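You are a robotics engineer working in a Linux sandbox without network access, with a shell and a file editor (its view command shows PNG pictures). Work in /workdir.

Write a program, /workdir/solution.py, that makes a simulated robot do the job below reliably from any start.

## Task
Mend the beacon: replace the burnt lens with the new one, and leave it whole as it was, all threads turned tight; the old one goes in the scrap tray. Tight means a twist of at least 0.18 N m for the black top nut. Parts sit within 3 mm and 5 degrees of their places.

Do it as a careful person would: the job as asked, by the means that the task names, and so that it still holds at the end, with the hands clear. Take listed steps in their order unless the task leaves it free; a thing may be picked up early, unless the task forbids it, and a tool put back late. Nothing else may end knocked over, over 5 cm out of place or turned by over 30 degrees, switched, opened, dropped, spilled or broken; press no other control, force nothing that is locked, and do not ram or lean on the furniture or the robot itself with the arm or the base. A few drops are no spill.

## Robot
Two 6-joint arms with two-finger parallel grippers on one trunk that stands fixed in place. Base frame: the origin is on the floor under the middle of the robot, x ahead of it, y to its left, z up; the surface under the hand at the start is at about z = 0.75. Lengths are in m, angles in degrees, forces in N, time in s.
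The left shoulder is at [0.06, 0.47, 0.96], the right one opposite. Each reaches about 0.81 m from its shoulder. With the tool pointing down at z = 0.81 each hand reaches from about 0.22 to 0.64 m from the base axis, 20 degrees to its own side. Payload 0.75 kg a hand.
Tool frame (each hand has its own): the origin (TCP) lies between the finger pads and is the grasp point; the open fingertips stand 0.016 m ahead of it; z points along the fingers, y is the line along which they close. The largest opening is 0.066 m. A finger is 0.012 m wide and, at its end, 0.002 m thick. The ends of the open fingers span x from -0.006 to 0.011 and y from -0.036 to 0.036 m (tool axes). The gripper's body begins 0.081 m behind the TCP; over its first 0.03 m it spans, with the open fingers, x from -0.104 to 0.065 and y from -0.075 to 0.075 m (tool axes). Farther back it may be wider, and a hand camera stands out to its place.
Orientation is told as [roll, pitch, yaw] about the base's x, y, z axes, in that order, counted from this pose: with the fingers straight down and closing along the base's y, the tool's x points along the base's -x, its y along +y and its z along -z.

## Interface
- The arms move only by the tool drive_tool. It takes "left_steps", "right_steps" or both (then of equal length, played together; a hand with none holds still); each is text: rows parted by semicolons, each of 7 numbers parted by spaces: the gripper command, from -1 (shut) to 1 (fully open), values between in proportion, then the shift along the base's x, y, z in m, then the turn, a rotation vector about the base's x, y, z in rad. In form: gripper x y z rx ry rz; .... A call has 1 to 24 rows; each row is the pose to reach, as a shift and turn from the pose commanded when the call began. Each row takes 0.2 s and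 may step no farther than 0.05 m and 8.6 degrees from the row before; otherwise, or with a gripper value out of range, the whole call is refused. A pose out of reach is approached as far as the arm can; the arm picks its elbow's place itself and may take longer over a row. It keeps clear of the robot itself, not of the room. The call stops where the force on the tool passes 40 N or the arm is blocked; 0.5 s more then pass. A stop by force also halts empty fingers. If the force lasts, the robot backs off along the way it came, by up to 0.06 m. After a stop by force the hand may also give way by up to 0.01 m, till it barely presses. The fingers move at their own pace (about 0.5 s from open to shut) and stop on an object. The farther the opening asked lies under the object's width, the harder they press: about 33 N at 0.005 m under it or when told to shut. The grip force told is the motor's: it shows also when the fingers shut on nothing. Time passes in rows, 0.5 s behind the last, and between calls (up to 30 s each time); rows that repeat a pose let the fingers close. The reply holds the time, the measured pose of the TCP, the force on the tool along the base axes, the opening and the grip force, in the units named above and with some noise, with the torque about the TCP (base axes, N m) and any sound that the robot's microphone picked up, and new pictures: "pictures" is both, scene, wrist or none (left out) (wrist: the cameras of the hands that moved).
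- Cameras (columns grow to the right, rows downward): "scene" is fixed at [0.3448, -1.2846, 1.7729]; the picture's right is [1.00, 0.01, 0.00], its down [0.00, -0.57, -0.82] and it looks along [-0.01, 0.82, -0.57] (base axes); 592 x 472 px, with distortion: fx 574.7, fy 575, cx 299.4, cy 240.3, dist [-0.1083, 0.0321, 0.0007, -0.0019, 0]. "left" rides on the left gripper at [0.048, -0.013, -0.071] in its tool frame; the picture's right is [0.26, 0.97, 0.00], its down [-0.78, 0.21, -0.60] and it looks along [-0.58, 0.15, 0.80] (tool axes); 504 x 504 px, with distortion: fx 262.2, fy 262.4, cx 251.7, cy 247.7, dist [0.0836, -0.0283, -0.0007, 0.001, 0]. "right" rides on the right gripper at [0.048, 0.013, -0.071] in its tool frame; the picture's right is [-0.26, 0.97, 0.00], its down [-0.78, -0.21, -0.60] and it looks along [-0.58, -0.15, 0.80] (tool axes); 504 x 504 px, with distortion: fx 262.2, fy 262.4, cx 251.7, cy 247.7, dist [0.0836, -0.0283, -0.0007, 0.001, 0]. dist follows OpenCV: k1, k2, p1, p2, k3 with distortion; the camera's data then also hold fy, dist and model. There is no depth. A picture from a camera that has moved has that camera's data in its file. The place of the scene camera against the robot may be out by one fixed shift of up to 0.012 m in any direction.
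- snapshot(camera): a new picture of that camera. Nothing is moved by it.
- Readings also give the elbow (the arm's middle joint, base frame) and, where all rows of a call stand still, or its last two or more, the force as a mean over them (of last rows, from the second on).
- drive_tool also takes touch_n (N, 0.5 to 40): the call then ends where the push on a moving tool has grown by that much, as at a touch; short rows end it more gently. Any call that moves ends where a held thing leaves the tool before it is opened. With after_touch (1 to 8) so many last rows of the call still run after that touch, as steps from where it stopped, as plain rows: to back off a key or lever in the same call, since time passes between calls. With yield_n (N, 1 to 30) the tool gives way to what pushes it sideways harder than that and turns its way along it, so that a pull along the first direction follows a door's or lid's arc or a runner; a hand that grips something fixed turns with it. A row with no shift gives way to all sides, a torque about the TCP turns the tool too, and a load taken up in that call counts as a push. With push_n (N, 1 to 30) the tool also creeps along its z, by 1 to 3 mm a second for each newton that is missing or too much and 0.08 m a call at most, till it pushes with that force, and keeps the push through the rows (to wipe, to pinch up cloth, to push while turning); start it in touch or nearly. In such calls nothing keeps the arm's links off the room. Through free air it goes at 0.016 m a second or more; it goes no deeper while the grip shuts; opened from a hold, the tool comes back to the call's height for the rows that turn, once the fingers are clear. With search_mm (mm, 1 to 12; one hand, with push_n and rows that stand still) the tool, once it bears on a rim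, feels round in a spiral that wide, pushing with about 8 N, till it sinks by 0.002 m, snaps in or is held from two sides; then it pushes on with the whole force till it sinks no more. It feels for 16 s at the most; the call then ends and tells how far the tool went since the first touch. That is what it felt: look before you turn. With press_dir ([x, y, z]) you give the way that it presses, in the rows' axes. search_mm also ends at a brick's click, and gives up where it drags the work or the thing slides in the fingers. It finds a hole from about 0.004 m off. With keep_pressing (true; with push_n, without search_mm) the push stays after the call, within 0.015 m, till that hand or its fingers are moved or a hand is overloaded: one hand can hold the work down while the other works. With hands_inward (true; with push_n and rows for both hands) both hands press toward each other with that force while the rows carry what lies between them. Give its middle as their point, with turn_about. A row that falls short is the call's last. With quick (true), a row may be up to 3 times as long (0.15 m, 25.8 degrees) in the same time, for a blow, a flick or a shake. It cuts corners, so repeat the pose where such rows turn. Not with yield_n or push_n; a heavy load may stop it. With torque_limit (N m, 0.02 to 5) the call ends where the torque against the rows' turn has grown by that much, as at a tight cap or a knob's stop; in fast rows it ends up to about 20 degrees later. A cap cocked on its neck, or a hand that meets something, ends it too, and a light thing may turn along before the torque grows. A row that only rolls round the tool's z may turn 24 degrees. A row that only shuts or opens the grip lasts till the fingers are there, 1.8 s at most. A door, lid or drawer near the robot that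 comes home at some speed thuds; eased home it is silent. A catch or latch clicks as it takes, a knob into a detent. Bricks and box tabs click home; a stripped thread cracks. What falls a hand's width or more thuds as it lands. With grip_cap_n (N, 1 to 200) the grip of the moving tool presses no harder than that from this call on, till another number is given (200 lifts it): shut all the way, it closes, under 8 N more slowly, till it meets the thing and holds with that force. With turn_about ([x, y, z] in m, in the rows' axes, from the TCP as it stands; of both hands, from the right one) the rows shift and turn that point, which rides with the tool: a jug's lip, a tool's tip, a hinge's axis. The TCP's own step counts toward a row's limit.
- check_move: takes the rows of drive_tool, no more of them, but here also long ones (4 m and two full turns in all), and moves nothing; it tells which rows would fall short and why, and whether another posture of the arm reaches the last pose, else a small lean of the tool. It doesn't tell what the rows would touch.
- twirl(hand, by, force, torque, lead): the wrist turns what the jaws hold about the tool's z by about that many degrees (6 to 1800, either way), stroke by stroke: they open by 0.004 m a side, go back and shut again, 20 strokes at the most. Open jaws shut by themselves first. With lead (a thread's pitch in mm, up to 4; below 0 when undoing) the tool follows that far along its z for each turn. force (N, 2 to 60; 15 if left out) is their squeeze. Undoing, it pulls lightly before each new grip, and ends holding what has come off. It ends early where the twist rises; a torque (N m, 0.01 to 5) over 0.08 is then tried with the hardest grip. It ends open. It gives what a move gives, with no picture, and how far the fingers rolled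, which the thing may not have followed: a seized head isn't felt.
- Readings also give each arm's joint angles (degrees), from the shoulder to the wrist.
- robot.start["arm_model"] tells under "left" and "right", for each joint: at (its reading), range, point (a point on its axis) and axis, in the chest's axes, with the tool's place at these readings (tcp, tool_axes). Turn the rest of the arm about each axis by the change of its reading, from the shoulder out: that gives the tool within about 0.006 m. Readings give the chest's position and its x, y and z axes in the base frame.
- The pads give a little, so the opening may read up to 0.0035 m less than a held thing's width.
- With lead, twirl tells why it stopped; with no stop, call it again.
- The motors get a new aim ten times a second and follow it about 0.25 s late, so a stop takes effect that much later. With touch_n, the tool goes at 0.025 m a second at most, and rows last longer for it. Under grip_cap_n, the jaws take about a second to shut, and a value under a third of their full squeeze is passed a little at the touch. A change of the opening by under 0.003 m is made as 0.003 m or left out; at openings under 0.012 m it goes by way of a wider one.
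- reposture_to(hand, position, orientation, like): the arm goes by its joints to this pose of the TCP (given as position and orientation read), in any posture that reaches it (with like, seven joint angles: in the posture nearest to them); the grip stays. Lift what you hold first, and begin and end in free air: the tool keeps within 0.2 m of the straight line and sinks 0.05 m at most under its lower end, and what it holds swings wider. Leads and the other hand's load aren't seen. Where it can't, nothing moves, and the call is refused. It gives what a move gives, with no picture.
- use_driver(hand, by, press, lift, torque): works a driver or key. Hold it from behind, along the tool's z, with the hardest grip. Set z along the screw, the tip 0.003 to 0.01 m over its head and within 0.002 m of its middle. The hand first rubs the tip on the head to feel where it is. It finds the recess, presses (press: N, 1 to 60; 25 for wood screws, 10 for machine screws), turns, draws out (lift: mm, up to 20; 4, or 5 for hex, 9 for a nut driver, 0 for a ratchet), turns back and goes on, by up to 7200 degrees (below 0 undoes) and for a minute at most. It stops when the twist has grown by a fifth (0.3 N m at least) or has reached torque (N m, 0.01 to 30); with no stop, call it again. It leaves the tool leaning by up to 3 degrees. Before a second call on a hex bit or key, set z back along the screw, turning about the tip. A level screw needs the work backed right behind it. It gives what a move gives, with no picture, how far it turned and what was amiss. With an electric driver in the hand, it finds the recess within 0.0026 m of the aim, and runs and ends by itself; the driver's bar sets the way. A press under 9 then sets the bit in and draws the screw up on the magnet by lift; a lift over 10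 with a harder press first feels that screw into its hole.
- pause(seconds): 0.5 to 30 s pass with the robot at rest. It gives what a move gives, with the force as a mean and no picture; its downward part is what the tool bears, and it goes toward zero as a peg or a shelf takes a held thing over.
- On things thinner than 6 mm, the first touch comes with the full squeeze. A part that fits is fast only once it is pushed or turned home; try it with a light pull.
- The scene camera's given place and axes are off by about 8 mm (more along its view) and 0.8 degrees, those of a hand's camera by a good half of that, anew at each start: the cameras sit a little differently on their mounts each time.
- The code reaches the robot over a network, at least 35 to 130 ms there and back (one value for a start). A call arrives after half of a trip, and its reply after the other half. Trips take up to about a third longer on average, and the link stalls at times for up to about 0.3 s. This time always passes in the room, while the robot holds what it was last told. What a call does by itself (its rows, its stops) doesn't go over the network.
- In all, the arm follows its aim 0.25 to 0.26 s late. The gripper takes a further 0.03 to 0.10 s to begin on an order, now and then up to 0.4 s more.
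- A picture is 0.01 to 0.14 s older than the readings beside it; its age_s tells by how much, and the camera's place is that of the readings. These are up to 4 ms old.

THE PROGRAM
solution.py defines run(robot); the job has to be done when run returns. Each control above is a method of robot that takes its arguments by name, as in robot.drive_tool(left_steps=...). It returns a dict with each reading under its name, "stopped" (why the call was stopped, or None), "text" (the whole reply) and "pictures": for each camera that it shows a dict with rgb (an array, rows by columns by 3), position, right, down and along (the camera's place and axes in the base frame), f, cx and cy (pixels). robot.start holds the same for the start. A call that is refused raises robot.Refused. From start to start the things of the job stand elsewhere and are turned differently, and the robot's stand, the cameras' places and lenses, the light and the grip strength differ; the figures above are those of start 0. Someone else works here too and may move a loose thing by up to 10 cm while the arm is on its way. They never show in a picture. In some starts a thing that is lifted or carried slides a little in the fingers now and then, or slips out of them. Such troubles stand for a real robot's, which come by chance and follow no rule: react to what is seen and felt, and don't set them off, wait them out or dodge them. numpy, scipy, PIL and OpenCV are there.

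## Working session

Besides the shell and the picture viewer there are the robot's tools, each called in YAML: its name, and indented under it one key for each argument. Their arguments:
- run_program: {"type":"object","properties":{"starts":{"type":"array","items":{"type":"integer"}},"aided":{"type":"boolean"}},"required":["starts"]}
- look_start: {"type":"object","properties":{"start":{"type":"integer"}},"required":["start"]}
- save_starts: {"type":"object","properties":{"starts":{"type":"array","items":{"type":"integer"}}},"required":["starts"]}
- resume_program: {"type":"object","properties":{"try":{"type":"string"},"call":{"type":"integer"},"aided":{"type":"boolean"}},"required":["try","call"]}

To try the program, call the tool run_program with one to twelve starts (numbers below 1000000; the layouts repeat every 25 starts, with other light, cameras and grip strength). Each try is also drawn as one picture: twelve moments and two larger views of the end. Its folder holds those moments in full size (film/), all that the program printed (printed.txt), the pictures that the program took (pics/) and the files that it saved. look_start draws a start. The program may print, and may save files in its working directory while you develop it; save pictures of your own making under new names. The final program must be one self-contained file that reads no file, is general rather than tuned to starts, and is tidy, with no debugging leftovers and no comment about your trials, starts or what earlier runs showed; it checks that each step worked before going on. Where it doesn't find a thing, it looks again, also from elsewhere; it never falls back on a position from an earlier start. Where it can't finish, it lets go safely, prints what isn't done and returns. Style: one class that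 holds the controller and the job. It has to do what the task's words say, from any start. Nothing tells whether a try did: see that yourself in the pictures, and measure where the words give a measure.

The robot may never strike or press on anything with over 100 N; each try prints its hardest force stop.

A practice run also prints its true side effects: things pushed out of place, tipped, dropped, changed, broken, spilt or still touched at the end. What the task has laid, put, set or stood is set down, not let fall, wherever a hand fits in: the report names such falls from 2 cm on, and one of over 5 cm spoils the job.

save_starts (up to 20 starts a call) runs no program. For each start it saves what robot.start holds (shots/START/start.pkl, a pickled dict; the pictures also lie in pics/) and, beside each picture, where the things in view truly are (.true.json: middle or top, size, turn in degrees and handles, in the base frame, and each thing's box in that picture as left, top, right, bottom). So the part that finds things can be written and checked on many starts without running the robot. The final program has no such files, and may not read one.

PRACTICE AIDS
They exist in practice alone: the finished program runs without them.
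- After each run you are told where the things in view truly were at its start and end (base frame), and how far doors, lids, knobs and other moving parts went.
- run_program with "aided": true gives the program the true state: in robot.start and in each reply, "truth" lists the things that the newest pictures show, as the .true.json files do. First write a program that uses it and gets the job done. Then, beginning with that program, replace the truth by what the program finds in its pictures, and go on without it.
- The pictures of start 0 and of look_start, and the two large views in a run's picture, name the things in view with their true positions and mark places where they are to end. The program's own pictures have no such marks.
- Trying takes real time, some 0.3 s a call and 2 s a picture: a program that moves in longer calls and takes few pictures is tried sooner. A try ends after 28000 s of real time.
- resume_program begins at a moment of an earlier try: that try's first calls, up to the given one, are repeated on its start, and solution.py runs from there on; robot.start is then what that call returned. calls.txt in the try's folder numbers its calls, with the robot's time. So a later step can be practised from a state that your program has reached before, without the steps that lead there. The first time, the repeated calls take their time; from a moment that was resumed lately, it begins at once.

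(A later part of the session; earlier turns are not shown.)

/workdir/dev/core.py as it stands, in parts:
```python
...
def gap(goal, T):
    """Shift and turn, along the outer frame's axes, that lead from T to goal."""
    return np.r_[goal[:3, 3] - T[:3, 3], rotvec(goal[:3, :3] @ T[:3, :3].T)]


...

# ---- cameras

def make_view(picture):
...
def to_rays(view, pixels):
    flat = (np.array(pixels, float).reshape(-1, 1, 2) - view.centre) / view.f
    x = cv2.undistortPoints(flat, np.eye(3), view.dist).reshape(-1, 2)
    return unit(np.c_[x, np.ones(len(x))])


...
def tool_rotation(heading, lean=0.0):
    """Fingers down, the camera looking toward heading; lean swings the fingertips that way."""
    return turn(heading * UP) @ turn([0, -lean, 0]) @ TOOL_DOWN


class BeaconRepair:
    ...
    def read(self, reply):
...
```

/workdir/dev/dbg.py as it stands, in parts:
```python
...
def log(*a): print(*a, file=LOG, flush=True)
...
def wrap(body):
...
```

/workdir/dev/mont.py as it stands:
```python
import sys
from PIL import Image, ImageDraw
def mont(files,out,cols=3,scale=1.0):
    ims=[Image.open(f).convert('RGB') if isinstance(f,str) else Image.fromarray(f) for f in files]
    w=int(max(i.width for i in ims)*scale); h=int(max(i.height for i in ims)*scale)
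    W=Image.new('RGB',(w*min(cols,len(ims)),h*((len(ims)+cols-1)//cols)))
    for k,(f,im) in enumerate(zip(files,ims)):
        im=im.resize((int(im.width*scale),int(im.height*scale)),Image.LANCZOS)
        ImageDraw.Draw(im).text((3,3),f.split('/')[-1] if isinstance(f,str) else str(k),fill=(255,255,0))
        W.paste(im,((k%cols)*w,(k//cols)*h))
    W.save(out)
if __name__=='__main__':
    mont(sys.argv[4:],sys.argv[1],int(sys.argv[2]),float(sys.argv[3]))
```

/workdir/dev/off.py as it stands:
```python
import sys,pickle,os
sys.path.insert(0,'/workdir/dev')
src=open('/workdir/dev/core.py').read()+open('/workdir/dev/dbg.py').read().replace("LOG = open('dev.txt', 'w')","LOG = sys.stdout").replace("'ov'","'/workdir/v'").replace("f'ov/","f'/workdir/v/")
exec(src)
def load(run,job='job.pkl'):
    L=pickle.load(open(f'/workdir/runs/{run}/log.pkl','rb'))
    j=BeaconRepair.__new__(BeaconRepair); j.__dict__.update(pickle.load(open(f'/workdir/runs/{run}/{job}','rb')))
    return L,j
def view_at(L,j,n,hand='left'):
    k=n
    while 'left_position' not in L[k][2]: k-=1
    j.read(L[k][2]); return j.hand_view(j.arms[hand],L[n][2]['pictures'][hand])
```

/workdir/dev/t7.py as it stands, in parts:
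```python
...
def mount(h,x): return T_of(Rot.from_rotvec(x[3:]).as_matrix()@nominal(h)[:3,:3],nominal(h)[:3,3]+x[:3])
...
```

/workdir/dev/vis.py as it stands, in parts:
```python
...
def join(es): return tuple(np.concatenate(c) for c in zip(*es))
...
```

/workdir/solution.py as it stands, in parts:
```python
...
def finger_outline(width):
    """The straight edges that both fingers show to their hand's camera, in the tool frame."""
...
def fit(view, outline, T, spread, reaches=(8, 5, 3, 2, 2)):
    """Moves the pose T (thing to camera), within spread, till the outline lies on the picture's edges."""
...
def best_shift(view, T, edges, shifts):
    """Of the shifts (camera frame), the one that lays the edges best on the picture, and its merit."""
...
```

View /workdir/v/m.png

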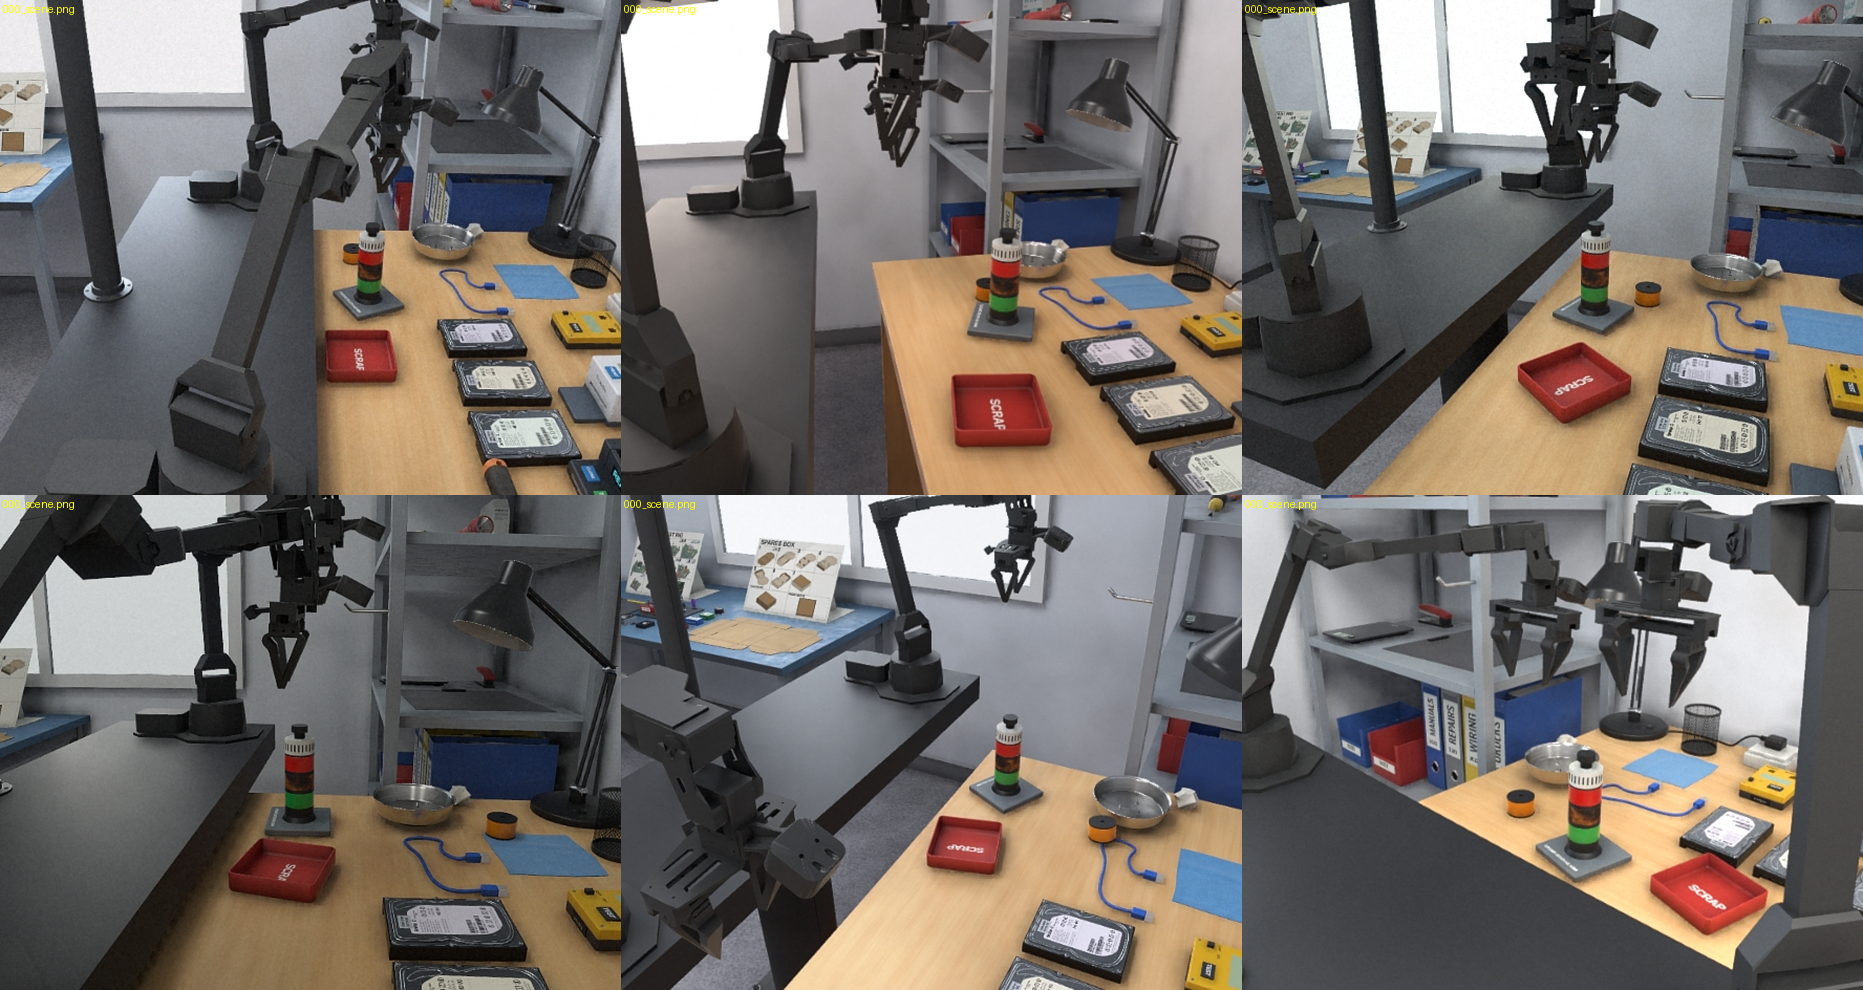

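```bash
cd /workdir && python - <<'E'
exec(open('/workdir/dev/off.py').read())
import json
dish={2:(.49,.335),7:(.64,.135),14:(.49,.185),17:(.54,.185),8:(.54,.135)}
def tri(obs):
    A=np.zeros((3,3));b=np.zeros(3);L=[]
    for s,px in obs.items():
        v=make_view(pickle.load(open(f'shots/{s}/start.pkl','rb'))['pictures']['scene'])
        d=v.T[:3,:3]@to_rays(v,px)[0]; o=v.T[:3,3]-[*dish[s],0]; P=np.eye(3)-np.outer(d,d);A+=P;b+=P@o;L.append((P,o))
    x=np.linalg.solve(A,b); return np.round(x,3),[round(np.linalg.norm(P@(x-o)),3) for P,o in L]
np.set_printoptions(precision=3)
print('rim',tri({2:(488,116),7:(454,114),14:(470,133),17:(350,100)}))
print('top',tri({2:(505,65),7:(468,57),14:(493,64),17:(360,44)}))
print('hook',tri({14:(330,107),17:(186,81),8:(423,90)}))
print('post',tri({14:(373,110),17:(227,83),8:(465,93)}))
print('table corner',tri({7:(240,250),17:(168,294)}))
for s in range(25):
  for c in ['scene','left','right']:
    for t in json.load(open(f'shots/{s}/pics/000_{c}.true.json'))['things']:
        if 'lamp' in t['name']: print(s,t)
E
```

```text
rim (array([ 0.104, -0.031,  1.076]), [np.float64(0.015), np.float64(0.003), np.float64(0.004), np.float64(0.013)])
top (array([ 0.129, -0.031,  1.189]), [np.float64(0.013), np.float64(0.008), np.float64(0.003), np.float64(0.007)])
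hook (array([-0.139,  0.187,  1.126]), [np.float64(0.008), np.float64(0.005), np.float64(0.005)])
post (array([-0.044,  0.176,  1.119]), [np.float64(0.01), np.float64(0.002), np.float64(0.009)])
table corner (array([-0.353, -0.007,  0.809]), [np.float64(0.012), np.float64(0.012)])
22 {'name': 'desk lamp', 'centre': [0.716, 0.2, 0.978], 'size': [0.17, 0.374, 0.456], 'yaw': -70.0, 'tilt': 0, 'foot_top_z': [0.75, 1.206], 'box': [498, 63, 604, 272]}
22 {'name': 'desk lamp', 'centre': [0.716, 0.2, 0.978], 'size': [0.17, 0.374, 0.456], 'yaw': -70.0, 'tilt': 0, 'foot_top_z': [0.75, 1.206], 'box': [-7, 287, 219, 506]}
22 {'name': 'desk lamp', 'centre': [0.716, 0.2, 0.978], 'size': [0.17, 0.374, 0.456], 'yaw': -70.0, 'tilt': 0, 'foot_top_z': [0.75, 1.206], 'box': [403, 326, 421, 352]}
```

```bash
cd /workdir
mkdir -p src && cat > src/a_geometry.py <<'E'
"""Replaces the burnt lens of a stack beacon with the new one.

The hand cameras find the things by their colours and measure them by their edges. The arms' own errors are learnt
from the same pictures. Every part is then moved by one routine that picks the hand, the grip and the way.
"""
from types import SimpleNamespace

import cv2
import numpy as np
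from scipy import ndimage
from scipy.spatial.transform import Rotation

HANDS = ("left", "right")
TABLE = 0.75
UP = np.array([0.0, 0.0, 1.0])
TOOL_DOWN = np.diag([-1.0, 1.0, -1.0])
JOINTS = [0, 1, 3, 4, 5, 6]
DEAD_BAND = np.radians([0.38, 0.65, 0.48, 0.12, 0.2, 0.2])

PLATE_HALF, PLATE_LOW, PLATE_TOP, FLANGE_R, SOCKET_TOP = 0.055, 0.002, 0.012, 0.030, 0.036
LENS_R, BAND, HOLE_R, ROD_R, ROD_TOP = 0.025, 0.003, 0.0037, 0.003, 0.166
NUT_R, NECK_R, NECK_H, THREAD, PITCH = 0.0137, 0.008, 0.011, 0.0063, 0.001
TRAY_HALF, TRAY_FLOOR, TRAY_TOP = 0.06, 0.004, 0.028
HEIGHT = {"green": 0.032, "burnt": 0.032, "new": 0.032, "red": 0.032, "sounder": 0.024, "nut": 0.022}
PAD = np.array([0.0033, 0.0, 0.009])
DARK, BRIGHT, COOL, PALE, ANY, REDDER = range(6)


# ---- rigid motions; most of these also take arrays of poses

def pose(rotation=np.eye(3), position=(0, 0, 0)):
    out = np.zeros(np.broadcast_shapes(np.shape(rotation)[:-2], np.shape(position)[:-1]) + (4, 4))
    out[..., :3, :3], out[..., :3, 3], out[..., 3, 3] = rotation, position, 1
    return out


def turn(vector):
    return Rotation.from_rotvec(np.reshape(vector, (-1, 3))).as_matrix().reshape(np.shape(vector) + (3,))


def yawed(angle):
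    return turn(np.multiply.outer(angle, UP))


def pitched(angle):
    return turn(np.multiply.outer(angle, [0, 1, 0]))


def tool_rotation(heading, lean=0.0):
    """Fingers down, the camera looking toward heading; lean swings the fingertips that way."""
    return yawed(heading) @ pitched(-lean) @ TOOL_DOWN


def inverse(T):
    return np.linalg.inv(T)


def apply(T, points):
    return points @ np.swapaxes(T[..., :3, :3], -1, -2) + (T[..., None, :3, 3] if np.ndim(points) > 1 else T[..., :3, 3])


def nudge(x):
    return pose(turn(x[3:6]), x[:3])


def gap(goal, T):
    """Shift and turn, along the outer frame's axes, that lead from T to goal."""
    return np.r_[goal[:3, 3] - T[:3, 3], Rotation.from_matrix(goal[:3, :3] @ T[:3, :3].T).as_rotvec()]


def shifted(T, shift):
    return pose(T[..., :3, :3], T[..., :3, 3] + shift)


def length(v):
    return np.linalg.norm(v, axis=-1)


def unit(v):
    return v / (length(v)[..., None] + 1e-12)


def grid(*axes):
    return np.stack(np.meshgrid(*axes, indexing="ij"), -1).reshape(-1, len(axes))


def ring(n):
    a = np.arange(n) * 2 * np.pi / n
    return np.c_[np.cos(a), np.sin(a), 0 * a]


def jacobian(function, x, h=1e-5):
    y = function(x)
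    return y, np.stack([(function(x + step) - y) / h for step in h * np.eye(len(x))], 1)


# ---- arm kinematics

def chain(arm, q):
    """The tool's pose, the six joint axes and a point on each."""
    R, at, axes, points = np.eye(3), arm.shoulder, [], []
    for i, (axis, link) in enumerate(zip(arm.axes, arm.links)):
        R = R @ turn(q[..., i, None] * axis)
        at = at + 0 * R[..., 2]
        axes.append(R @ axis)
        points.append(at)
        at = at + link * R[..., 2]
    return pose(R @ arm.flange, at), np.stack(axes, -2), np.stack(points, -2)


def forward(arm, q):
    return chain(arm, q)[0]


def backward(arm, T):
    """Joint angles for the tool pose T, elbow up; out of reach the elbow comes out straight."""
    upper, lower, hand = arm.links[[1, 2, 4]]
    x, y, z = np.moveaxis(T[..., :3, 3] - hand * T[..., :3, 2] - arm.shoulder, -1, 0)
    bend = np.arccos(np.clip((x * x + y * y + z * z - upper ** 2 - lower ** 2) / (2 * upper * lower), -1, 1))
    swing = np.arctan2(y, x)
    lift = np.arctan2(np.hypot(x, y), z) - np.arctan2(lower * np.sin(bend), upper + lower * np.cos(bend))
    M = pitched(-lift - bend) @ yawed(-swing) @ T[..., :3, :3] @ arm.flange.T
    return arm.axes.sum(1) * np.stack([swing, lift, bend, np.arctan2(M[..., 1, 2], M[..., 0, 2]),
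                                       np.arccos(M[..., 2, 2].clip(-1, 1)), np.arctan2(M[..., 2, 1], -M[..., 2, 0])], -1)

E
python - <<'E'
exec(open('/workdir/src/a_geometry.py').read())
import pickle
np.set_printoptions(suppress=True,precision=5,linewidth=200)
for s in (0,7,15):
  start=pickle.load(open(f'/workdir/shots/{s}/start.pkl','rb'))
  for hand in HANDS:
    m=start['arm_model'][hand]; P=np.array(m['point'])[JOINTS]; A=np.array(m['axis'])[JOINTS]; tcp=np.array(m['tcp']); X=np.array(m['tool_axes']).T
    links=np.array([0,length(P[2]-P[1]),length(P[4]-P[2]),0,length(tcp-P[4]),0])
    side=np.cross(UP,P[4]-P[1])
    sg=np.sign([A[0,2],A[1]@side,A[2]@side,A[3]@(P[4]-P[2]),A[4]@side,A[5]@X[:,2]])
    arm=SimpleNamespace(shoulder=P[1]+start['chest position'],links=links,axes=np.eye(3)[[2,1,1,2,1,2]]*sg[:,None],flange=np.eye(3))
    q=np.radians(m['at'])[JOINTS]; T=forward(arm,q); C=T[:3,:3].T@X
    arm.flange=C.round()
    print(s,hand,links,sg,np.diag(C),(T[:3,3]-tcp-start['chest position'])*1e3,np.degrees(backward(arm,forward(arm,q))-q).round(4),start['chest position'],(T[:3,3]-start[hand+'_position'])*1e3)
E
```

```text
0 left [0.      0.30584 0.29997 0.      0.19974 0.     ] [-1.  1.  1. -1.  1. -1.] [0.99998 1.00004 1.00001] [-35.9493   44.27105  18.48188] [ 0. -0.  0. -0. -0.  0.] [0.0001, 0.0, 0.9599] [-35.8493   44.17105  18.38188]
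0 right [0.      0.30585 0.29998 0.      0.19974 0.     ] [1. 1. 1. 1. 1. 1.] [1.      1.00001 0.99999] [-36.43725 -44.491    16.74606] [ 0. -0.  0. -0. -0. -0.] [0.0001, 0.0, 0.9599] [-36.33725 -44.491    16.74606]
7 left [0.      0.30592 0.29992 0.      0.19975 0.     ] [-1.  1.  1. -1.  1. -1.] [0.99999 1.      0.99997] [-29.93884  40.96643  31.98181] [ 0. -0.  0. -0. -0. -0.] [-0.0001, -0.0001, 0.9599] [-30.03884  40.86643  31.98181]
7 right [0.      0.30585 0.29999 0.      0.19974 0.     ] [1. 1. 1. 1. 1. 1.] [0.99997 1.00004 1.     ] [-38.57733 -45.00763   8.55432] [-0. -0.  0.  0. -0.  0.] [-0.0001, -0.0001, 0.9599] [-38.67733 -45.10763   8.35432]
15 left [0.      0.30583 0.29997 0.      0.19973 0.     ] [-1.  1.  1. -1.  1. -1.] [0.99996 1.00001 0.99996] [-58.00256   8.4301  -12.71364] [ 0.  0. -0.  0.  0.  0.] [0.0002, -0.0, 0.9599] [-57.70256   8.4301  -12.91364]
15 right [0.      0.30581 0.30001 0.      0.19973 0.     ] [1. 1. 1. 1. 1. 1.] [0.99996 1.00002 1.00005] [-59.88679   0.07261   1.95313] [-0.  0. -0. -0.  0. -0.] [0.0002, -0.0, 0.9599] [-59.58679  -0.12739   1.85313]
```

```bash
cd /workdir && python - <<'E'
s=open('src/a_geometry.py').read()
i=s.index('# ---- arm kinematics')
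s=s[:i]+'''# ---- arm kinematics: all joint angles are zero where the arm stands straight up

def chain(arm, q):
    """The tool's pose, the six joint axes and a point on each."""
    R, at, axes, points = np.eye(3), arm.shoulder + 0 * q[..., :3], [], []
    for i, (axis, link) in enumerate(zip(np.eye(3)[[2, 1, 1, 2, 1, 2]], arm.links)):
        R = R @ turn(q[..., i, None] * axis)
        axes.append(R @ axis)
        points.append(at)
        at = at + link * R[..., 2]
    return pose(R, at), np.stack(axes, -2), np.stack(points, -2)


def forward(arm, q):
    return chain(arm, q)[0]


def motions(arm, q):
    """Shift and turn of the tool for a unit turn of each joint, as columns."""
    T, axes, points = chain(arm, q)
    return np.c_[np.cross(axes, T[:3, 3] - points), axes].T


def backward(arm, T):
    """Joint angles for the tool pose T, elbow up; out of reach the elbow comes out straight."""
    upper, lower, hand = arm.links[[1, 2, 4]]
    x, y, z = np.moveaxis(T[..., :3, 3] - hand * T[..., :3, 2] - arm.shoulder, -1, 0)
    bend = np.arccos(np.clip((x * x + y * y + z * z - upper ** 2 - lower ** 2) / (2 * upper * lower), -1, 1))
    swing = np.arctan2(y, x)
    lift = np.arctan2(np.hypot(x, y), z) - np.arctan2(lower * np.sin(bend), upper + lower * np.cos(bend))
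    M = pitched(-lift - bend) @ yawed(-swing) @ T[..., :3, :3]
    return np.stack([swing, lift, bend, np.arctan2(M[..., 1, 2], M[..., 0, 2]), np.arccos(M[..., 2, 2].clip(-1, 1)),
                     np.arctan2(M[..., 2, 1], -M[..., 2, 0])], -1)


'''
open('src/a_geometry.py','w').write(s)
c=open('dev/core.py').read()
v=c[c.index('# ---- cameras'):c.index('def tool_rotation')]
open('src/b_vision.py','w').write(v)
E
cat > /tmp/t.py <<'E'
exec(open('/workdir/src/a_geometry.py').read())
import pickle,glob
np.set_printoptions(suppress=True,precision=3,linewidth=200)
def make(start,hand):
    m=start['arm_model'][hand]; P=np.array(m['point'])[JOINTS]+start['chest position']; A=np.array(m['axis'])[JOINTS]; T0=pose(np.array(m['tool_axes']).T,np.add(m['tcp'],start['chest position']))
    arm=SimpleNamespace(shoulder=P[1],links=np.array([0,length(P[2]-P[1]),length(P[4]-P[2]),0,length(T0[:3,3]-P[4]),0]))
    q=backward(arm,T0); arm.signs=np.sign((chain(arm,q)[1]*A).sum(1)); arm.zero=q-arm.signs*np.radians(m['at'])[JOINTS]
    return arm
for run in ['019_start1','019_start19','018_start2','015_start2']:
    try: L=pickle.load(open(f'/workdir/runs/{run}/log.pkl','rb'))
    except Exception as e: continue
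    if 'arm_model' not in L[0][2]: continue
    for hand in HANDS:
        arm=make(L[0][2],hand); E=[]
        for n,k,o in L:
            if hand+'_position' not in o: continue
            q=arm.signs*np.radians(o[hand+'_joint angles'])[JOINTS]+arm.zero
            T=pose(Rotation.from_euler('xyz',o[hand+'_orientation'],degrees=True).as_matrix()@TOOL_DOWN,o[hand+'_position'])
            E.append(gap(T,forward(arm,q))*([1e3]*3+[57.3]*3))
        print(run,hand,arm.signs,np.degrees(arm.zero),np.abs(E).max(0),np.mean(E,0))
E
python /tmp/t.py
```

```text
019_start1 left [-1.  1.  1. -1.  1. -1.] [ -0.005  11.223 -11.233   0.041  -0.028  -0.044] [0.476 0.479 0.815 0.099 0.095 0.108] [-0.161 -0.048 -0.211 -0.021  0.026 -0.005]
019_start1 right [1. 1. 1. 1. 1. 1.] [  0.006  11.218 -11.222  -0.036  -0.029   0.049] [0.309 0.418 0.453 0.07  0.102 0.069] [-0.066  0.04  -0.077  0.006  0.018 -0.01 ]
019_start19 left [-1.  1.  1. -1.  1. -1.] [ -0.009  11.227 -11.233   0.035  -0.024  -0.05 ] [0.454 0.296 0.804 0.114 0.089 0.099] [-0.14   0.028  0.142 -0.008 -0.003  0.039]
019_start19 right [1. 1. 1. 1. 1. 1.] [  0.013  11.185 -11.172  -0.038  -0.048   0.051] [0.471 0.453 0.637 0.077 0.09  0.067] [-0.199  0.014  0.267 -0.014  0.02  -0.002]
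018_start2 left [-1.  1.  1. -1.  1. -1.] [ -0.005  11.203 -11.206   0.022  -0.032  -0.037] [0.531 0.669 0.524 0.177 0.175 0.109] [-0.103  0.257  0.031  0.027  0.024  0.014]
018_start2 right [1. 1. 1. 1. 1. 1.] [ -0.001  11.199 -11.183  -0.037  -0.046   0.029] [0.124 0.534 0.489 0.074 0.13  0.038] [-0.124  0.534  0.489  0.074 -0.13   0.038]
015_start2 left [-1.  1.  1. -1.  1. -1.] [ -0.005  11.203 -11.206   0.022  -0.032  -0.037] [0.796 0.617 0.685 0.132 0.115 0.109] [-0.167  0.201 -0.12   0.018  0.037  0.009]
015_start2 right [1. 1. 1. 1. 1. 1.] [ -0.001  11.199 -11.183  -0.037  -0.046   0.029] [0.647 0.952 0.654 0.152 0.107 0.063] [-0.063  0.378  0.005  0.034 -0.005  0.003]
```

```bash
cd /workdir && cat > dev/c0.py <<'E'
class BeaconRepair:
    def __init__(self, robot):
        self.robot = robot
        self.arms = {hand: self.make_arm(hand) for hand in HANDS}
        self.read(robot.start)
        # Per arm six joint offsets and a shift of its foot, then the beacon's x, y, z and turn.
        self.state = np.zeros(22)
        spread = np.r_[np.radians([1.2, 1.0, 1.2, 3.0, 2.5, 3.0]), 0.004, 0.004, 0.004]
        self.covariance = np.diag(np.r_[spread, spread, 0.05, 0.05, 0.02, 0.5] ** 2)
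        self.stack = ["green", "burnt", "red", "sounder", "nut"]
        self.data = []

    def make_arm(self, hand):
        start = self.robot.start
        model, chest = start["arm_model"][hand], np.array(start["chest position"])
        points, T = chest + np.array(model["point"])[JOINTS], pose(np.transpose(model["tool_axes"]), chest + model["tcp"])
        links = length(np.diff([points[1], points[2], points[4], T[:3, 3]], axis=0))
        arm = SimpleNamespace(hand=hand, shoulder=points[1], links=np.array([0, *links[:2], 0, links[2], 0]),
                              errors=slice(9 * HANDS.index(hand), 9 * HANDS.index(hand) + 9),
                              sag=np.radians([0, -0.6, -0.3, 0, -0.45, 0]), command=None, grip=1.0, held=None)
        q = backward(arm, T)
        arm.signs = np.sign((chain(arm, q)[1] * np.array(model["axis"])[JOINTS]).sum(1))
        arm.zero = q - arm.signs * np.radians(model["at"])[JOINTS]
        arm.limits = np.sort(arm.signs * np.radians(np.add(model["range"], [2, -2]))[JOINTS].T + arm.zero, 0)
        arm.mount = inverse(forward(arm, q)) @ make_view(start["pictures"][hand]).T
        return arm

    def read(self, reply):
        for hand, arm in self.arms.items():
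            arm.angles = reply[f"{hand}_joint angles"]
            q = arm.signs * np.radians(arm.angles)[JOINTS] + arm.zero
            rotation = Rotation.from_euler("xyz", reply[f"{hand}_orientation"], degrees=True).as_matrix()
            weight = np.array([20, 20, 20, 4, 4, 4])
            miss = weight * gap(pose(rotation @ TOOL_DOWN, reply[f"{hand}_position"]), forward(arm, q))
            J = weight[:, None] * motions(arm, q)
            arm.q = q + np.linalg.solve(J.T @ J + np.eye(6), J.T @ miss)
            arm.width, arm.force = reply[f"{hand}_width"], np.array(reply[f"{hand}_contact_force"])
            arm.twist = forward(arm, q)[:3, 2] @ reply[f"{hand}_torque"]
        return reply

    def tool(self, arm, q=None, state=None):
        errors = (self.state if state is None else state)[arm.errors]
        return shifted(forward(arm, (arm.q if q is None else q) + errors[:6]), errors[6:])

    def joints_for(self, arm, goal):
        errors = self.state[arm.errors]
        return backward(arm, shifted(goal, -errors[6:])) - errors[:6]

    def beacon(self, state=None):
        state = self.state if state is None else state
        return pose(yawed(state[21]), state[18:21])

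    def anchor(self, arm):
        arm.command = forward(arm, arm.q + arm.sag)
        angles = Rotation.from_matrix(arm.command[:3, :3] @ TOOL_DOWN).as_euler("xyz", degrees=True)
        self.read(self.robot.reposture_to(hand=arm.hand, position=arm.command[:3, 3].tolist(),
                                          orientation=angles.tolist(), like=list(arm.angles)))

    def drive(self, arm, track, grip=None, **options):
        if grip is not None:
            arm.grip = grip
        for first in range(0, len(track), 24):
            before = last = arm.q
            slack, aims = backward(arm, arm.command) - before - arm.sag, [arm.command]
            for q in np.clip(track[first:first + 24], *arm.limits):
                way = np.where(abs(q - last) > 2e-4, np.sign(q - last), 0)
                slack = np.where(way != 0, way * np.clip(way * slack, 0.9 * DEAD_BAND, 1.3 * DEAD_BAND), slack)
                last = np.where(way != 0, q, last)
                aims.append(forward(arm, last + slack + arm.sag))
            text = ";".join(" ".join(f"{v:.6f}" for v in (arm.grip, *gap(aim, arm.command))) for aim in aims[1:])
            reply = self.read(self.robot.drive_tool(**{f"{arm.hand}_steps": text}, **options))
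            if reply["stopped"] or "push_n" in options:
                self.anchor(arm)
                break
            arm.command = aims[-1]
            lag, moved = last + slack + arm.sag - arm.q, arm.q - before
            self.data.append(dict(hand=arm.hand,before=before,q=arm.q,lag=lag,slack=slack,want=last,F=arm.force))
            slid = (abs(moved) > np.radians(0.1)) & (moved * slack > 0) & (moved * (last - before) > 0)
            arm.sag = np.where(slid, 0.35 * arm.sag + 0.65 * (lag - np.sign(moved) * DEAD_BAND), arm.sag)
            arm.sag = arm.sag.clip(lag - 1.3 * DEAD_BAND, lag + 1.3 * DEAD_BAND)
        return reply

    def between(self, arm, start, end, t):
        a, b = self.tool(arm, start)[:3, 3], self.tool(arm, end)[:3, 3]
        return self.joints_for(arm, pose(self.tool(arm, start + t[:, None] * (end - start))[:, :3, :3], a + t[:, None] * (b - a)))

    def move(self, arm, goal, pace=0.025, **options):
        end = self.joints_for(arm, goal)
        n = int(1.5 * max(length(gap(goal, self.tool(arm))[:3]) / pace, length(end - arm.q) / 0.09)) + 1
        t = np.linspace(0, 1, n + 1)[1:]
        return self.drive(arm, self.between(arm, arm.q, end, t * t * (3 - 2 * t)), **options)

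    def calibrate_camera(self, arm, view):
        edges, T = finger_outline(arm.width), inverse(arm.mount)
        across, deep = np.arange(-0.012, 0.0121, 0.001), np.arange(-0.021, 0.0211, 0.0015)
        shift, _ = best_shift(view, T, edges[edges[:, 2] > -0.01], grid(across, across, deep) @ T[:3, :3].T)
        result = fit(view, lambda eye: edges, shifted(T, shift), [0.004] * 3 + [0.005] * 3)
        if result.score > 0.7:
            arm.mount = inverse(result.T)
        return result

    def look(self, arm):
        return self.robot.snapshot(camera=arm.hand)
E
cat > dev/e13.py <<'E'
def body(r,j):
    for hd,b in j.arms.items(): j.anchor(b)
    T={t['name']:t for t in r.start['truth']}; B=np.array(T['beacon base']['centre'])-[0,0,.083]
    order=sorted(j.arms.values(),key=lambda a:-a.q[0]*np.sign(a.shoulder[1]))[::-1]
    park=lambda a:pose(tool_rotation(-np.sign(a.shoulder[1])*.9,-.25),[.22,.36*np.sign(a.shoulder[1]),1.08])
    for a in j.arms.values(): j.move(a,park(a))
    rng=np.random.default_rng(int(abs(B[0])*1e4))
    for a in j.arms.values():
        s=np.sign(a.shoulder[1])
        j.look(a)
        j.move(a,pose(tool_rotation(-s*.15,-.3),[.27,s*.12,1.09])); j.look(a)
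        az=np.arctan2(*(B-a.shoulder)[1::-1]); far=length((B-a.shoulder)[:2])
        for dh,lean,dist in ((0,.35,.30),(.7*s,.1,.24),(-.7*s,.2,.26)):
            for extra in np.arange(0,.8,.05):
                R=tool_rotation(az+dh*(1-extra),lean+extra); G=pose(R,B+[0,0,.07]-R@(a.mount[:3,3]+(dist+.1*extra)*np.array([-.3,0,.95])))
                if j.joints_for(a,G)[2]>.5 and G[0,3]>.2 and (G[2,3]>B[2]+.21 or length((G[:3,3]-B)[:2])>.12): break
            else: continue
            P=j.tool(a); j.move(a,pose(G[:3,:3],[*G[:2,3]*.5+P[:2,3]*.5,max(G[2,3],1.02)])); j.move(a,G); j.look(a)
            d=rng.normal(size=3)*.005; j.move(a,shifted(G,d)); j.move(a,shifted(G,.012*UP)); j.move(a,G)
        j.move(a,pose(tool_rotation(az,.1),[.25,s*.15,1.05])); j.move(a,park(a))
run=wrap(body)
E
cat src/a_geometry.py src/b_vision.py dev/c0.py dev/dbg.py dev/e13.py > solution.py; python -c "import solution"; rm -f dev.txt
```

```text
(no output)
```

run_program:
  starts: [101,107]
  aided: true

```text
start 101: the program ran to its end; ended at 101 s after 56 calls; force stops 0; side effects: none; picture: runs/020_start101/film.png
truly, at the start (base frame, m): beacon base middle [0.357, 0.035, 0.863], turned -69.0 degrees; green lens middle [0.357, 0.035, 0.832], turned -69.0 degrees; red lens middle [0.357, 0.035, 0.896], turned -69.0 degrees; white sounder middle [0.357, 0.035, 0.924], turned -69.0 degrees; black top nut middle [0.357, 0.035, 0.947], turned -69.0 degrees; burnt lens middle [0.357, 0.035, 0.864], turned -69.0 degrees; col scrap top [0.354, -0.247, 0.754], turned -80.0 degrees; scrap tray middle [0.354, -0.247, 0.764], turned -80.0 degrees; hard drive middle [0.592, -0.235, 0.76], turned -89.0 degrees
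truly, at the end (base frame, m): beacon base middle [0.357, 0.035, 0.863], turned -69.0 degrees; green lens middle [0.357, 0.035, 0.832], turned -69.0 degrees; red lens middle [0.357, 0.035, 0.896], turned -69.0 degrees; white sounder middle [0.357, 0.035, 0.924], turned -69.0 degrees; black top nut middle [0.357, 0.035, 0.947], turned -69.0 degrees; burnt lens middle [0.357, 0.035, 0.864], turned -69.0 degrees; col scrap top [0.354, -0.247, 0.754], turned -80.0 degrees; scrap tray middle [0.354, -0.247, 0.764], turned -80.0 degrees

start 107: the program ran to its end; ended at 104 s after 56 calls; force stops 0; side effects: none; picture: runs/020_start107/film.png
truly, at the start (base frame, m): beacon base middle [0.501, -0.085, 0.833], turned -114.0 degrees; green lens middle [0.501, -0.085, 0.802], turned -114.0 degrees; new lens middle [0.508, 0.027, 0.766], turned -66.0 degrees; red lens middle [0.501, -0.085, 0.866], turned -114.0 degrees; white sounder middle [0.501, -0.085, 0.894], turned -114.0 degrees; black top nut middle [0.501, -0.085, 0.917], turned -114.0 degrees; burnt lens middle [0.501, -0.085, 0.834], turned -114.0 degrees; col scrap top [0.415, -0.324, 0.754], turned -101.0 degrees; scrap tray middle [0.415, -0.324, 0.764], turned -101.0 degrees; hard drive middle [0.642, -0.235, 0.76], turned -88.0 degrees; hard drive middle [0.643, -0.366, 0.76], turned -91.0 degrees
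truly, at the end (base frame, m): beacon base middle [0.501, -0.085, 0.833], turned -114.0 degrees; green lens middle [0.501, -0.085, 0.802], turned -114.0 degrees; new lens middle [0.508, 0.027, 0.766], turned -66.0 degrees; red lens middle [0.501, -0.085, 0.866], turned -114.0 degrees; white sounder middle [0.501, -0.085, 0.894], turned -114.0 degrees; black top nut middle [0.501, -0.085, 0.917], turned -114.0 degrees; burnt lens middle [0.501, -0.085, 0.834], turned -114.0 degrees; col scrap top [0.415, -0.324, 0.754], turned -101.0 degrees; scrap tray middle [0.415, -0.324, 0.764], turned -101.0 degrees
truly, parts that move: cable tester power switch slides from 0 (shut) to 12 (open) mm: 0 at the start, 0 to 0 on the way, 0 at the end
```

```bash
cd /workdir; cat runs/020_start101/dev.txt | cut -c1-200; python dev/mont.py v/m.png 5 0.75 $(ls runs/020_start101/pics/*.png | grep -v 000_) $(ls runs/020_start107/pics/*.png | grep -v 000_)
```

```text
   #1 reposture_to {'hand': 'left', 'position': [0.2619178502204831, 0.12470646404778941, 1.0926245185784913], 'orientation': [-0.15762539128910336, 0.012353603029939368, -0.20413684291632617], 'like'
   #2 reposture_to {'hand': 'right', 'position': [0.3073368918540833, -0.1768193807672202, 1.0879552843141431], 'orientation': [0.033230335847152334, -0.26939958447211065, 0.10154417207937291], 'like'
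calls 56
```

View /workdir/v/m.png

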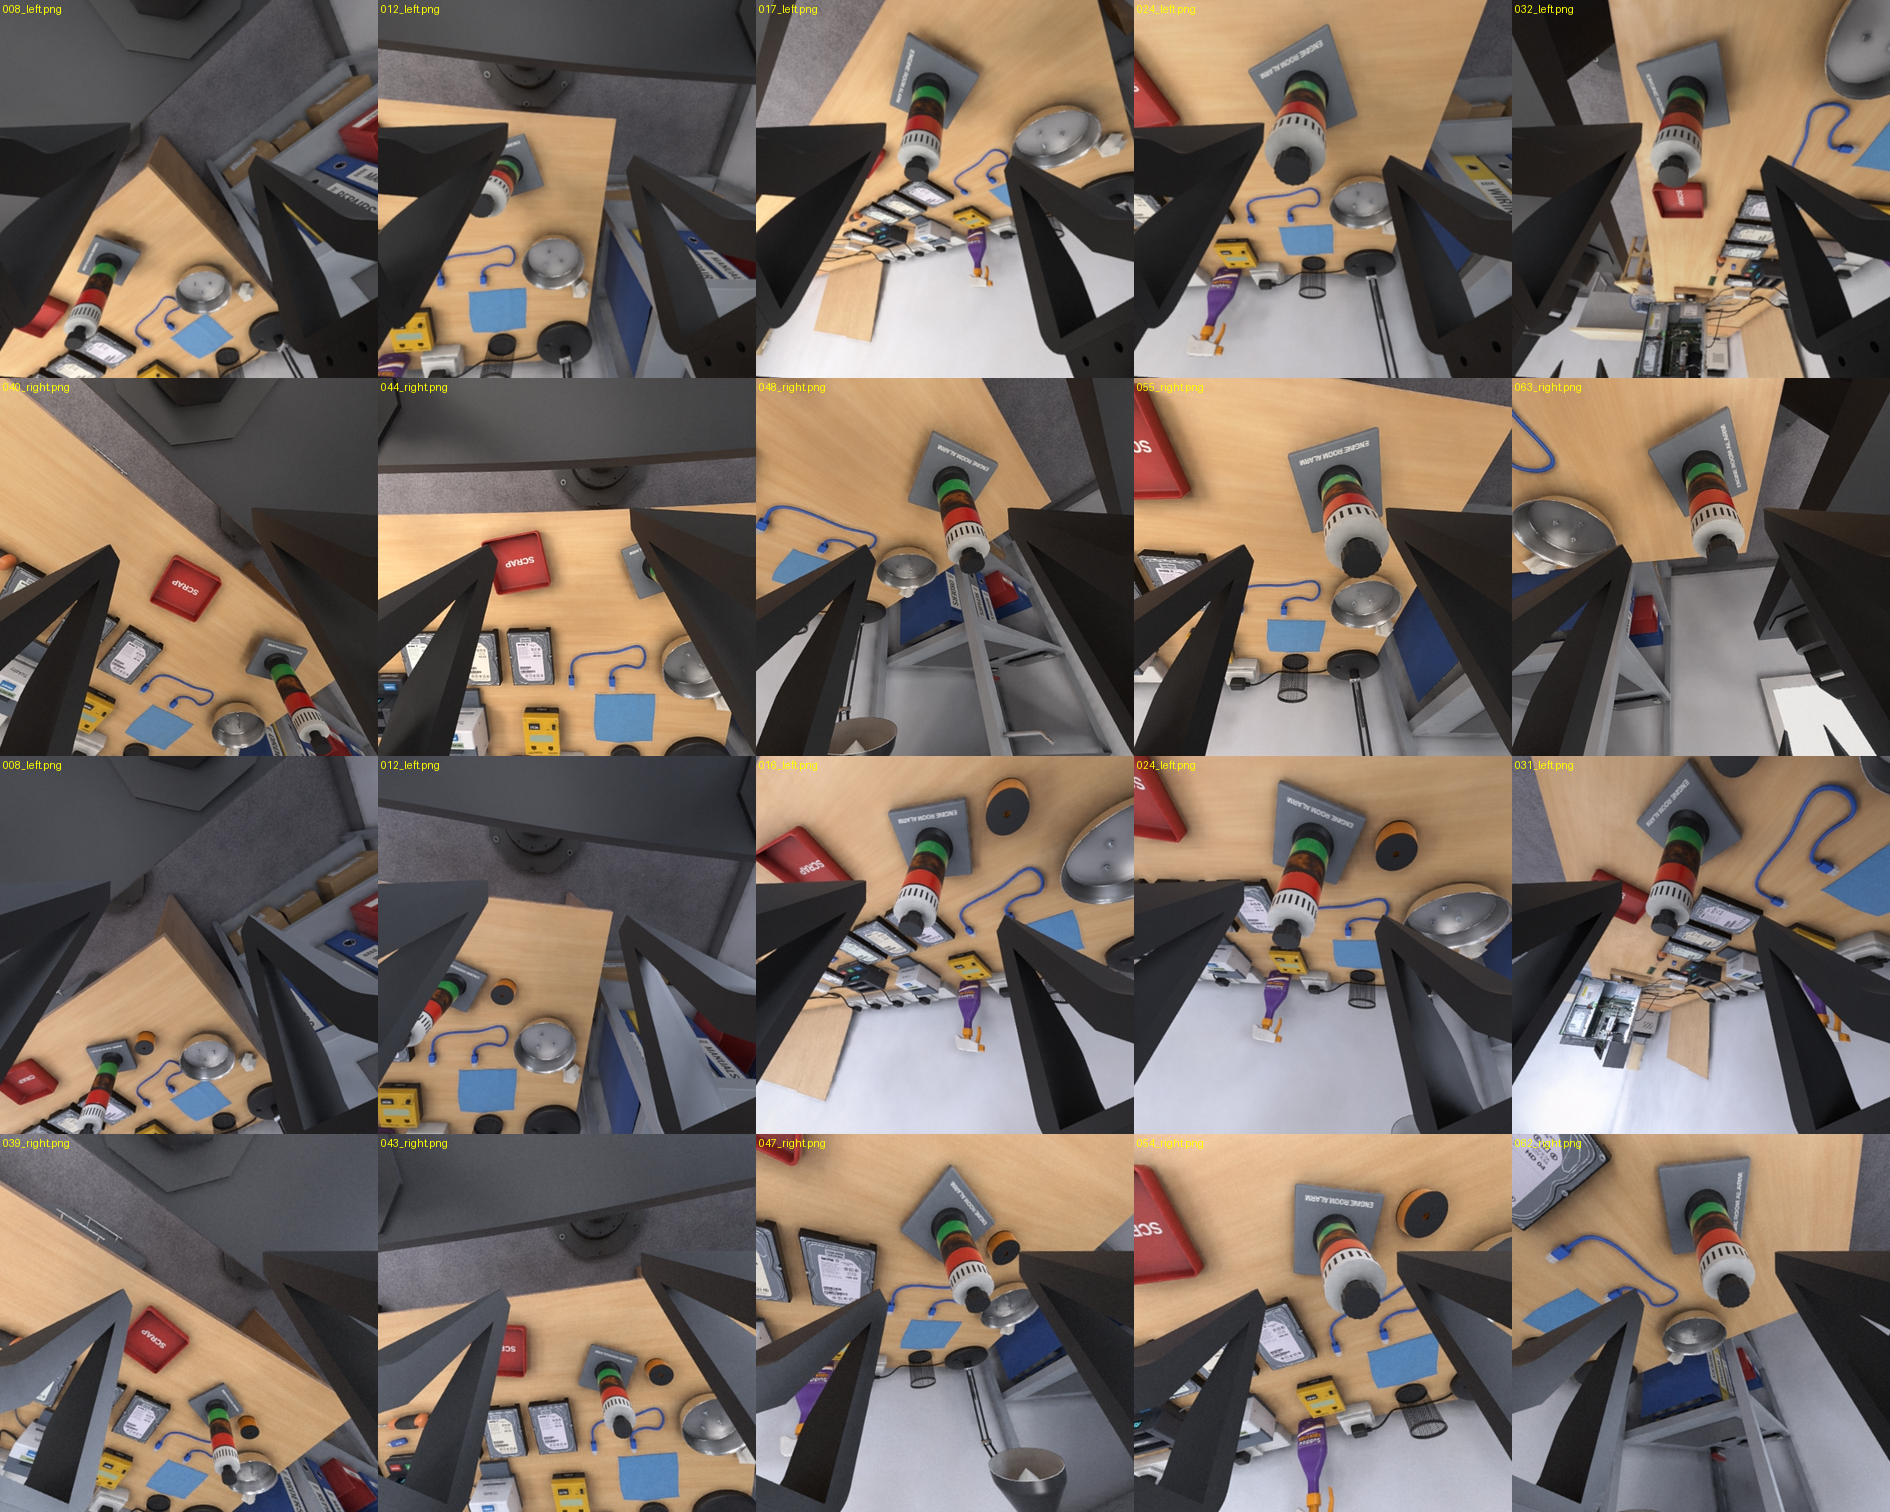

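```bash
cd /workdir && ls -l --time-style=full-iso runs/020_start101 runs/020_start101/pics runs/020_start107 | awk '{print $7,$9}' | grep -v json; head -20 runs/020_start101/calls.txt | cut -c1-150; nproc; python - <<'E'
import pickle,numpy as np,sys
sys.path.insert(0,'/workdir')
L=pickle.load(open('/workdir/runs/020_start101/log.pkl','rb'))
print([round(o.get('t',0),1) for n,k,o in L])
E
```

```text
 
 
00:00:00.000000000 calls.txt
17:29:30.833231493 dev.txt
17:29:41.554686946 film
00:00:00.000000000 film.png
17:29:30.833231493 job.pkl
17:29:30.826686433 log.pkl
17:29:18.628301826 pics
17:27:26.842680506 printed.txt
17:27:26.328405196 solution.py
 
 
 
00:00:00.000000000 000_left.png
00:00:00.000000000 000_right.png
00:00:00.000000000 000_scene.png
00:00:00.000000000 008_left.png
00:00:00.000000000 012_left.png
00:00:00.000000000 017_left.png
00:00:00.000000000 024_left.png
00:00:00.000000000 032_left.png
00:00:00.000000000 040_right.png
00:00:00.000000000 044_right.png
00:00:00.000000000 048_right.png
00:00:00.000000000 055_right.png
00:00:00.000000000 063_right.png
 
 
 
00:00:00.000000000 calls.txt
17:29:36.818686720 dev.txt
17:29:47.386687225 film
00:00:00.000000000 film.png
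17:29:36.818686720 job.pkl
17:29:36.816201018 log.pkl
17:29:21.896094325 pics
17:27:28.087457488 printed.txt
17:27:27.586041780 solution.py
1 0.8 s reposture_to
2 1.6 s reposture_to
3 6.9 s drive_tool
4 8.1 s drive_tool
5 13.3 s drive_tool
6 13.3 s snapshot
7 18.7 s drive_tool
8 20.1 s drive_tool
9 20.1 s snapshot
10 25.5 s drive_tool
11 26.3 s drive_tool
12 27.2 s drive_tool
13 27.3 s snapshot
14 28.2 s drive_tool
15 29.1 s drive_tool
16 29.9 s drive_tool
17 33.9 s drive_tool
18 35.2 s drive_tool
19 35.3 s snapshot
20 36.2 s drive_tool
2
[0.0, 0.8, 1.6, 6.9, 8.1, 13.3, 0, 18.7, 20.1, 0, 25.5, 26.3, 27.2, 0, 28.2, 29.1, 29.9, 33.9, 35.2, 0, 36.2, 37.0, 38.0, 43.5, 44.7, 45.9, 0, 46.9, 48.1, 49.0, 53.4, 56.8, 0, 62.2, 63.5, 0, 69.0, 70.2, 0, 71.0, 72.0, 72.7, 77.0, 78.7, 0, 79.8, 80.6, 81.6, 87.0, 87.9, 89.1, 0, 90.1, 91.3, 92.2, 97.4, 100.6]
```

```bash
cd /workdir && python - <<'E'
s=open('dev/e13.py').read()
s=s.replace("*.9,-.25),[.22,.36*np.sign(a.shoulder[1]),1.08])","*1.0,.1),[.24,.35*np.sign(a.shoulder[1]),1.07])").replace("tool_rotation(-s*.15,-.3),[.27,s*.12,1.09]","tool_rotation(-s*.1,0),[.30,s*.12,1.08]")
s=s.replace("pace","pace")
open('dev/e13.py','w').write(s)
E
cat src/a_geometry.py src/b_vision.py dev/c0.py dev/dbg.py dev/e13.py > solution.py
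```

```text
(no output)
```

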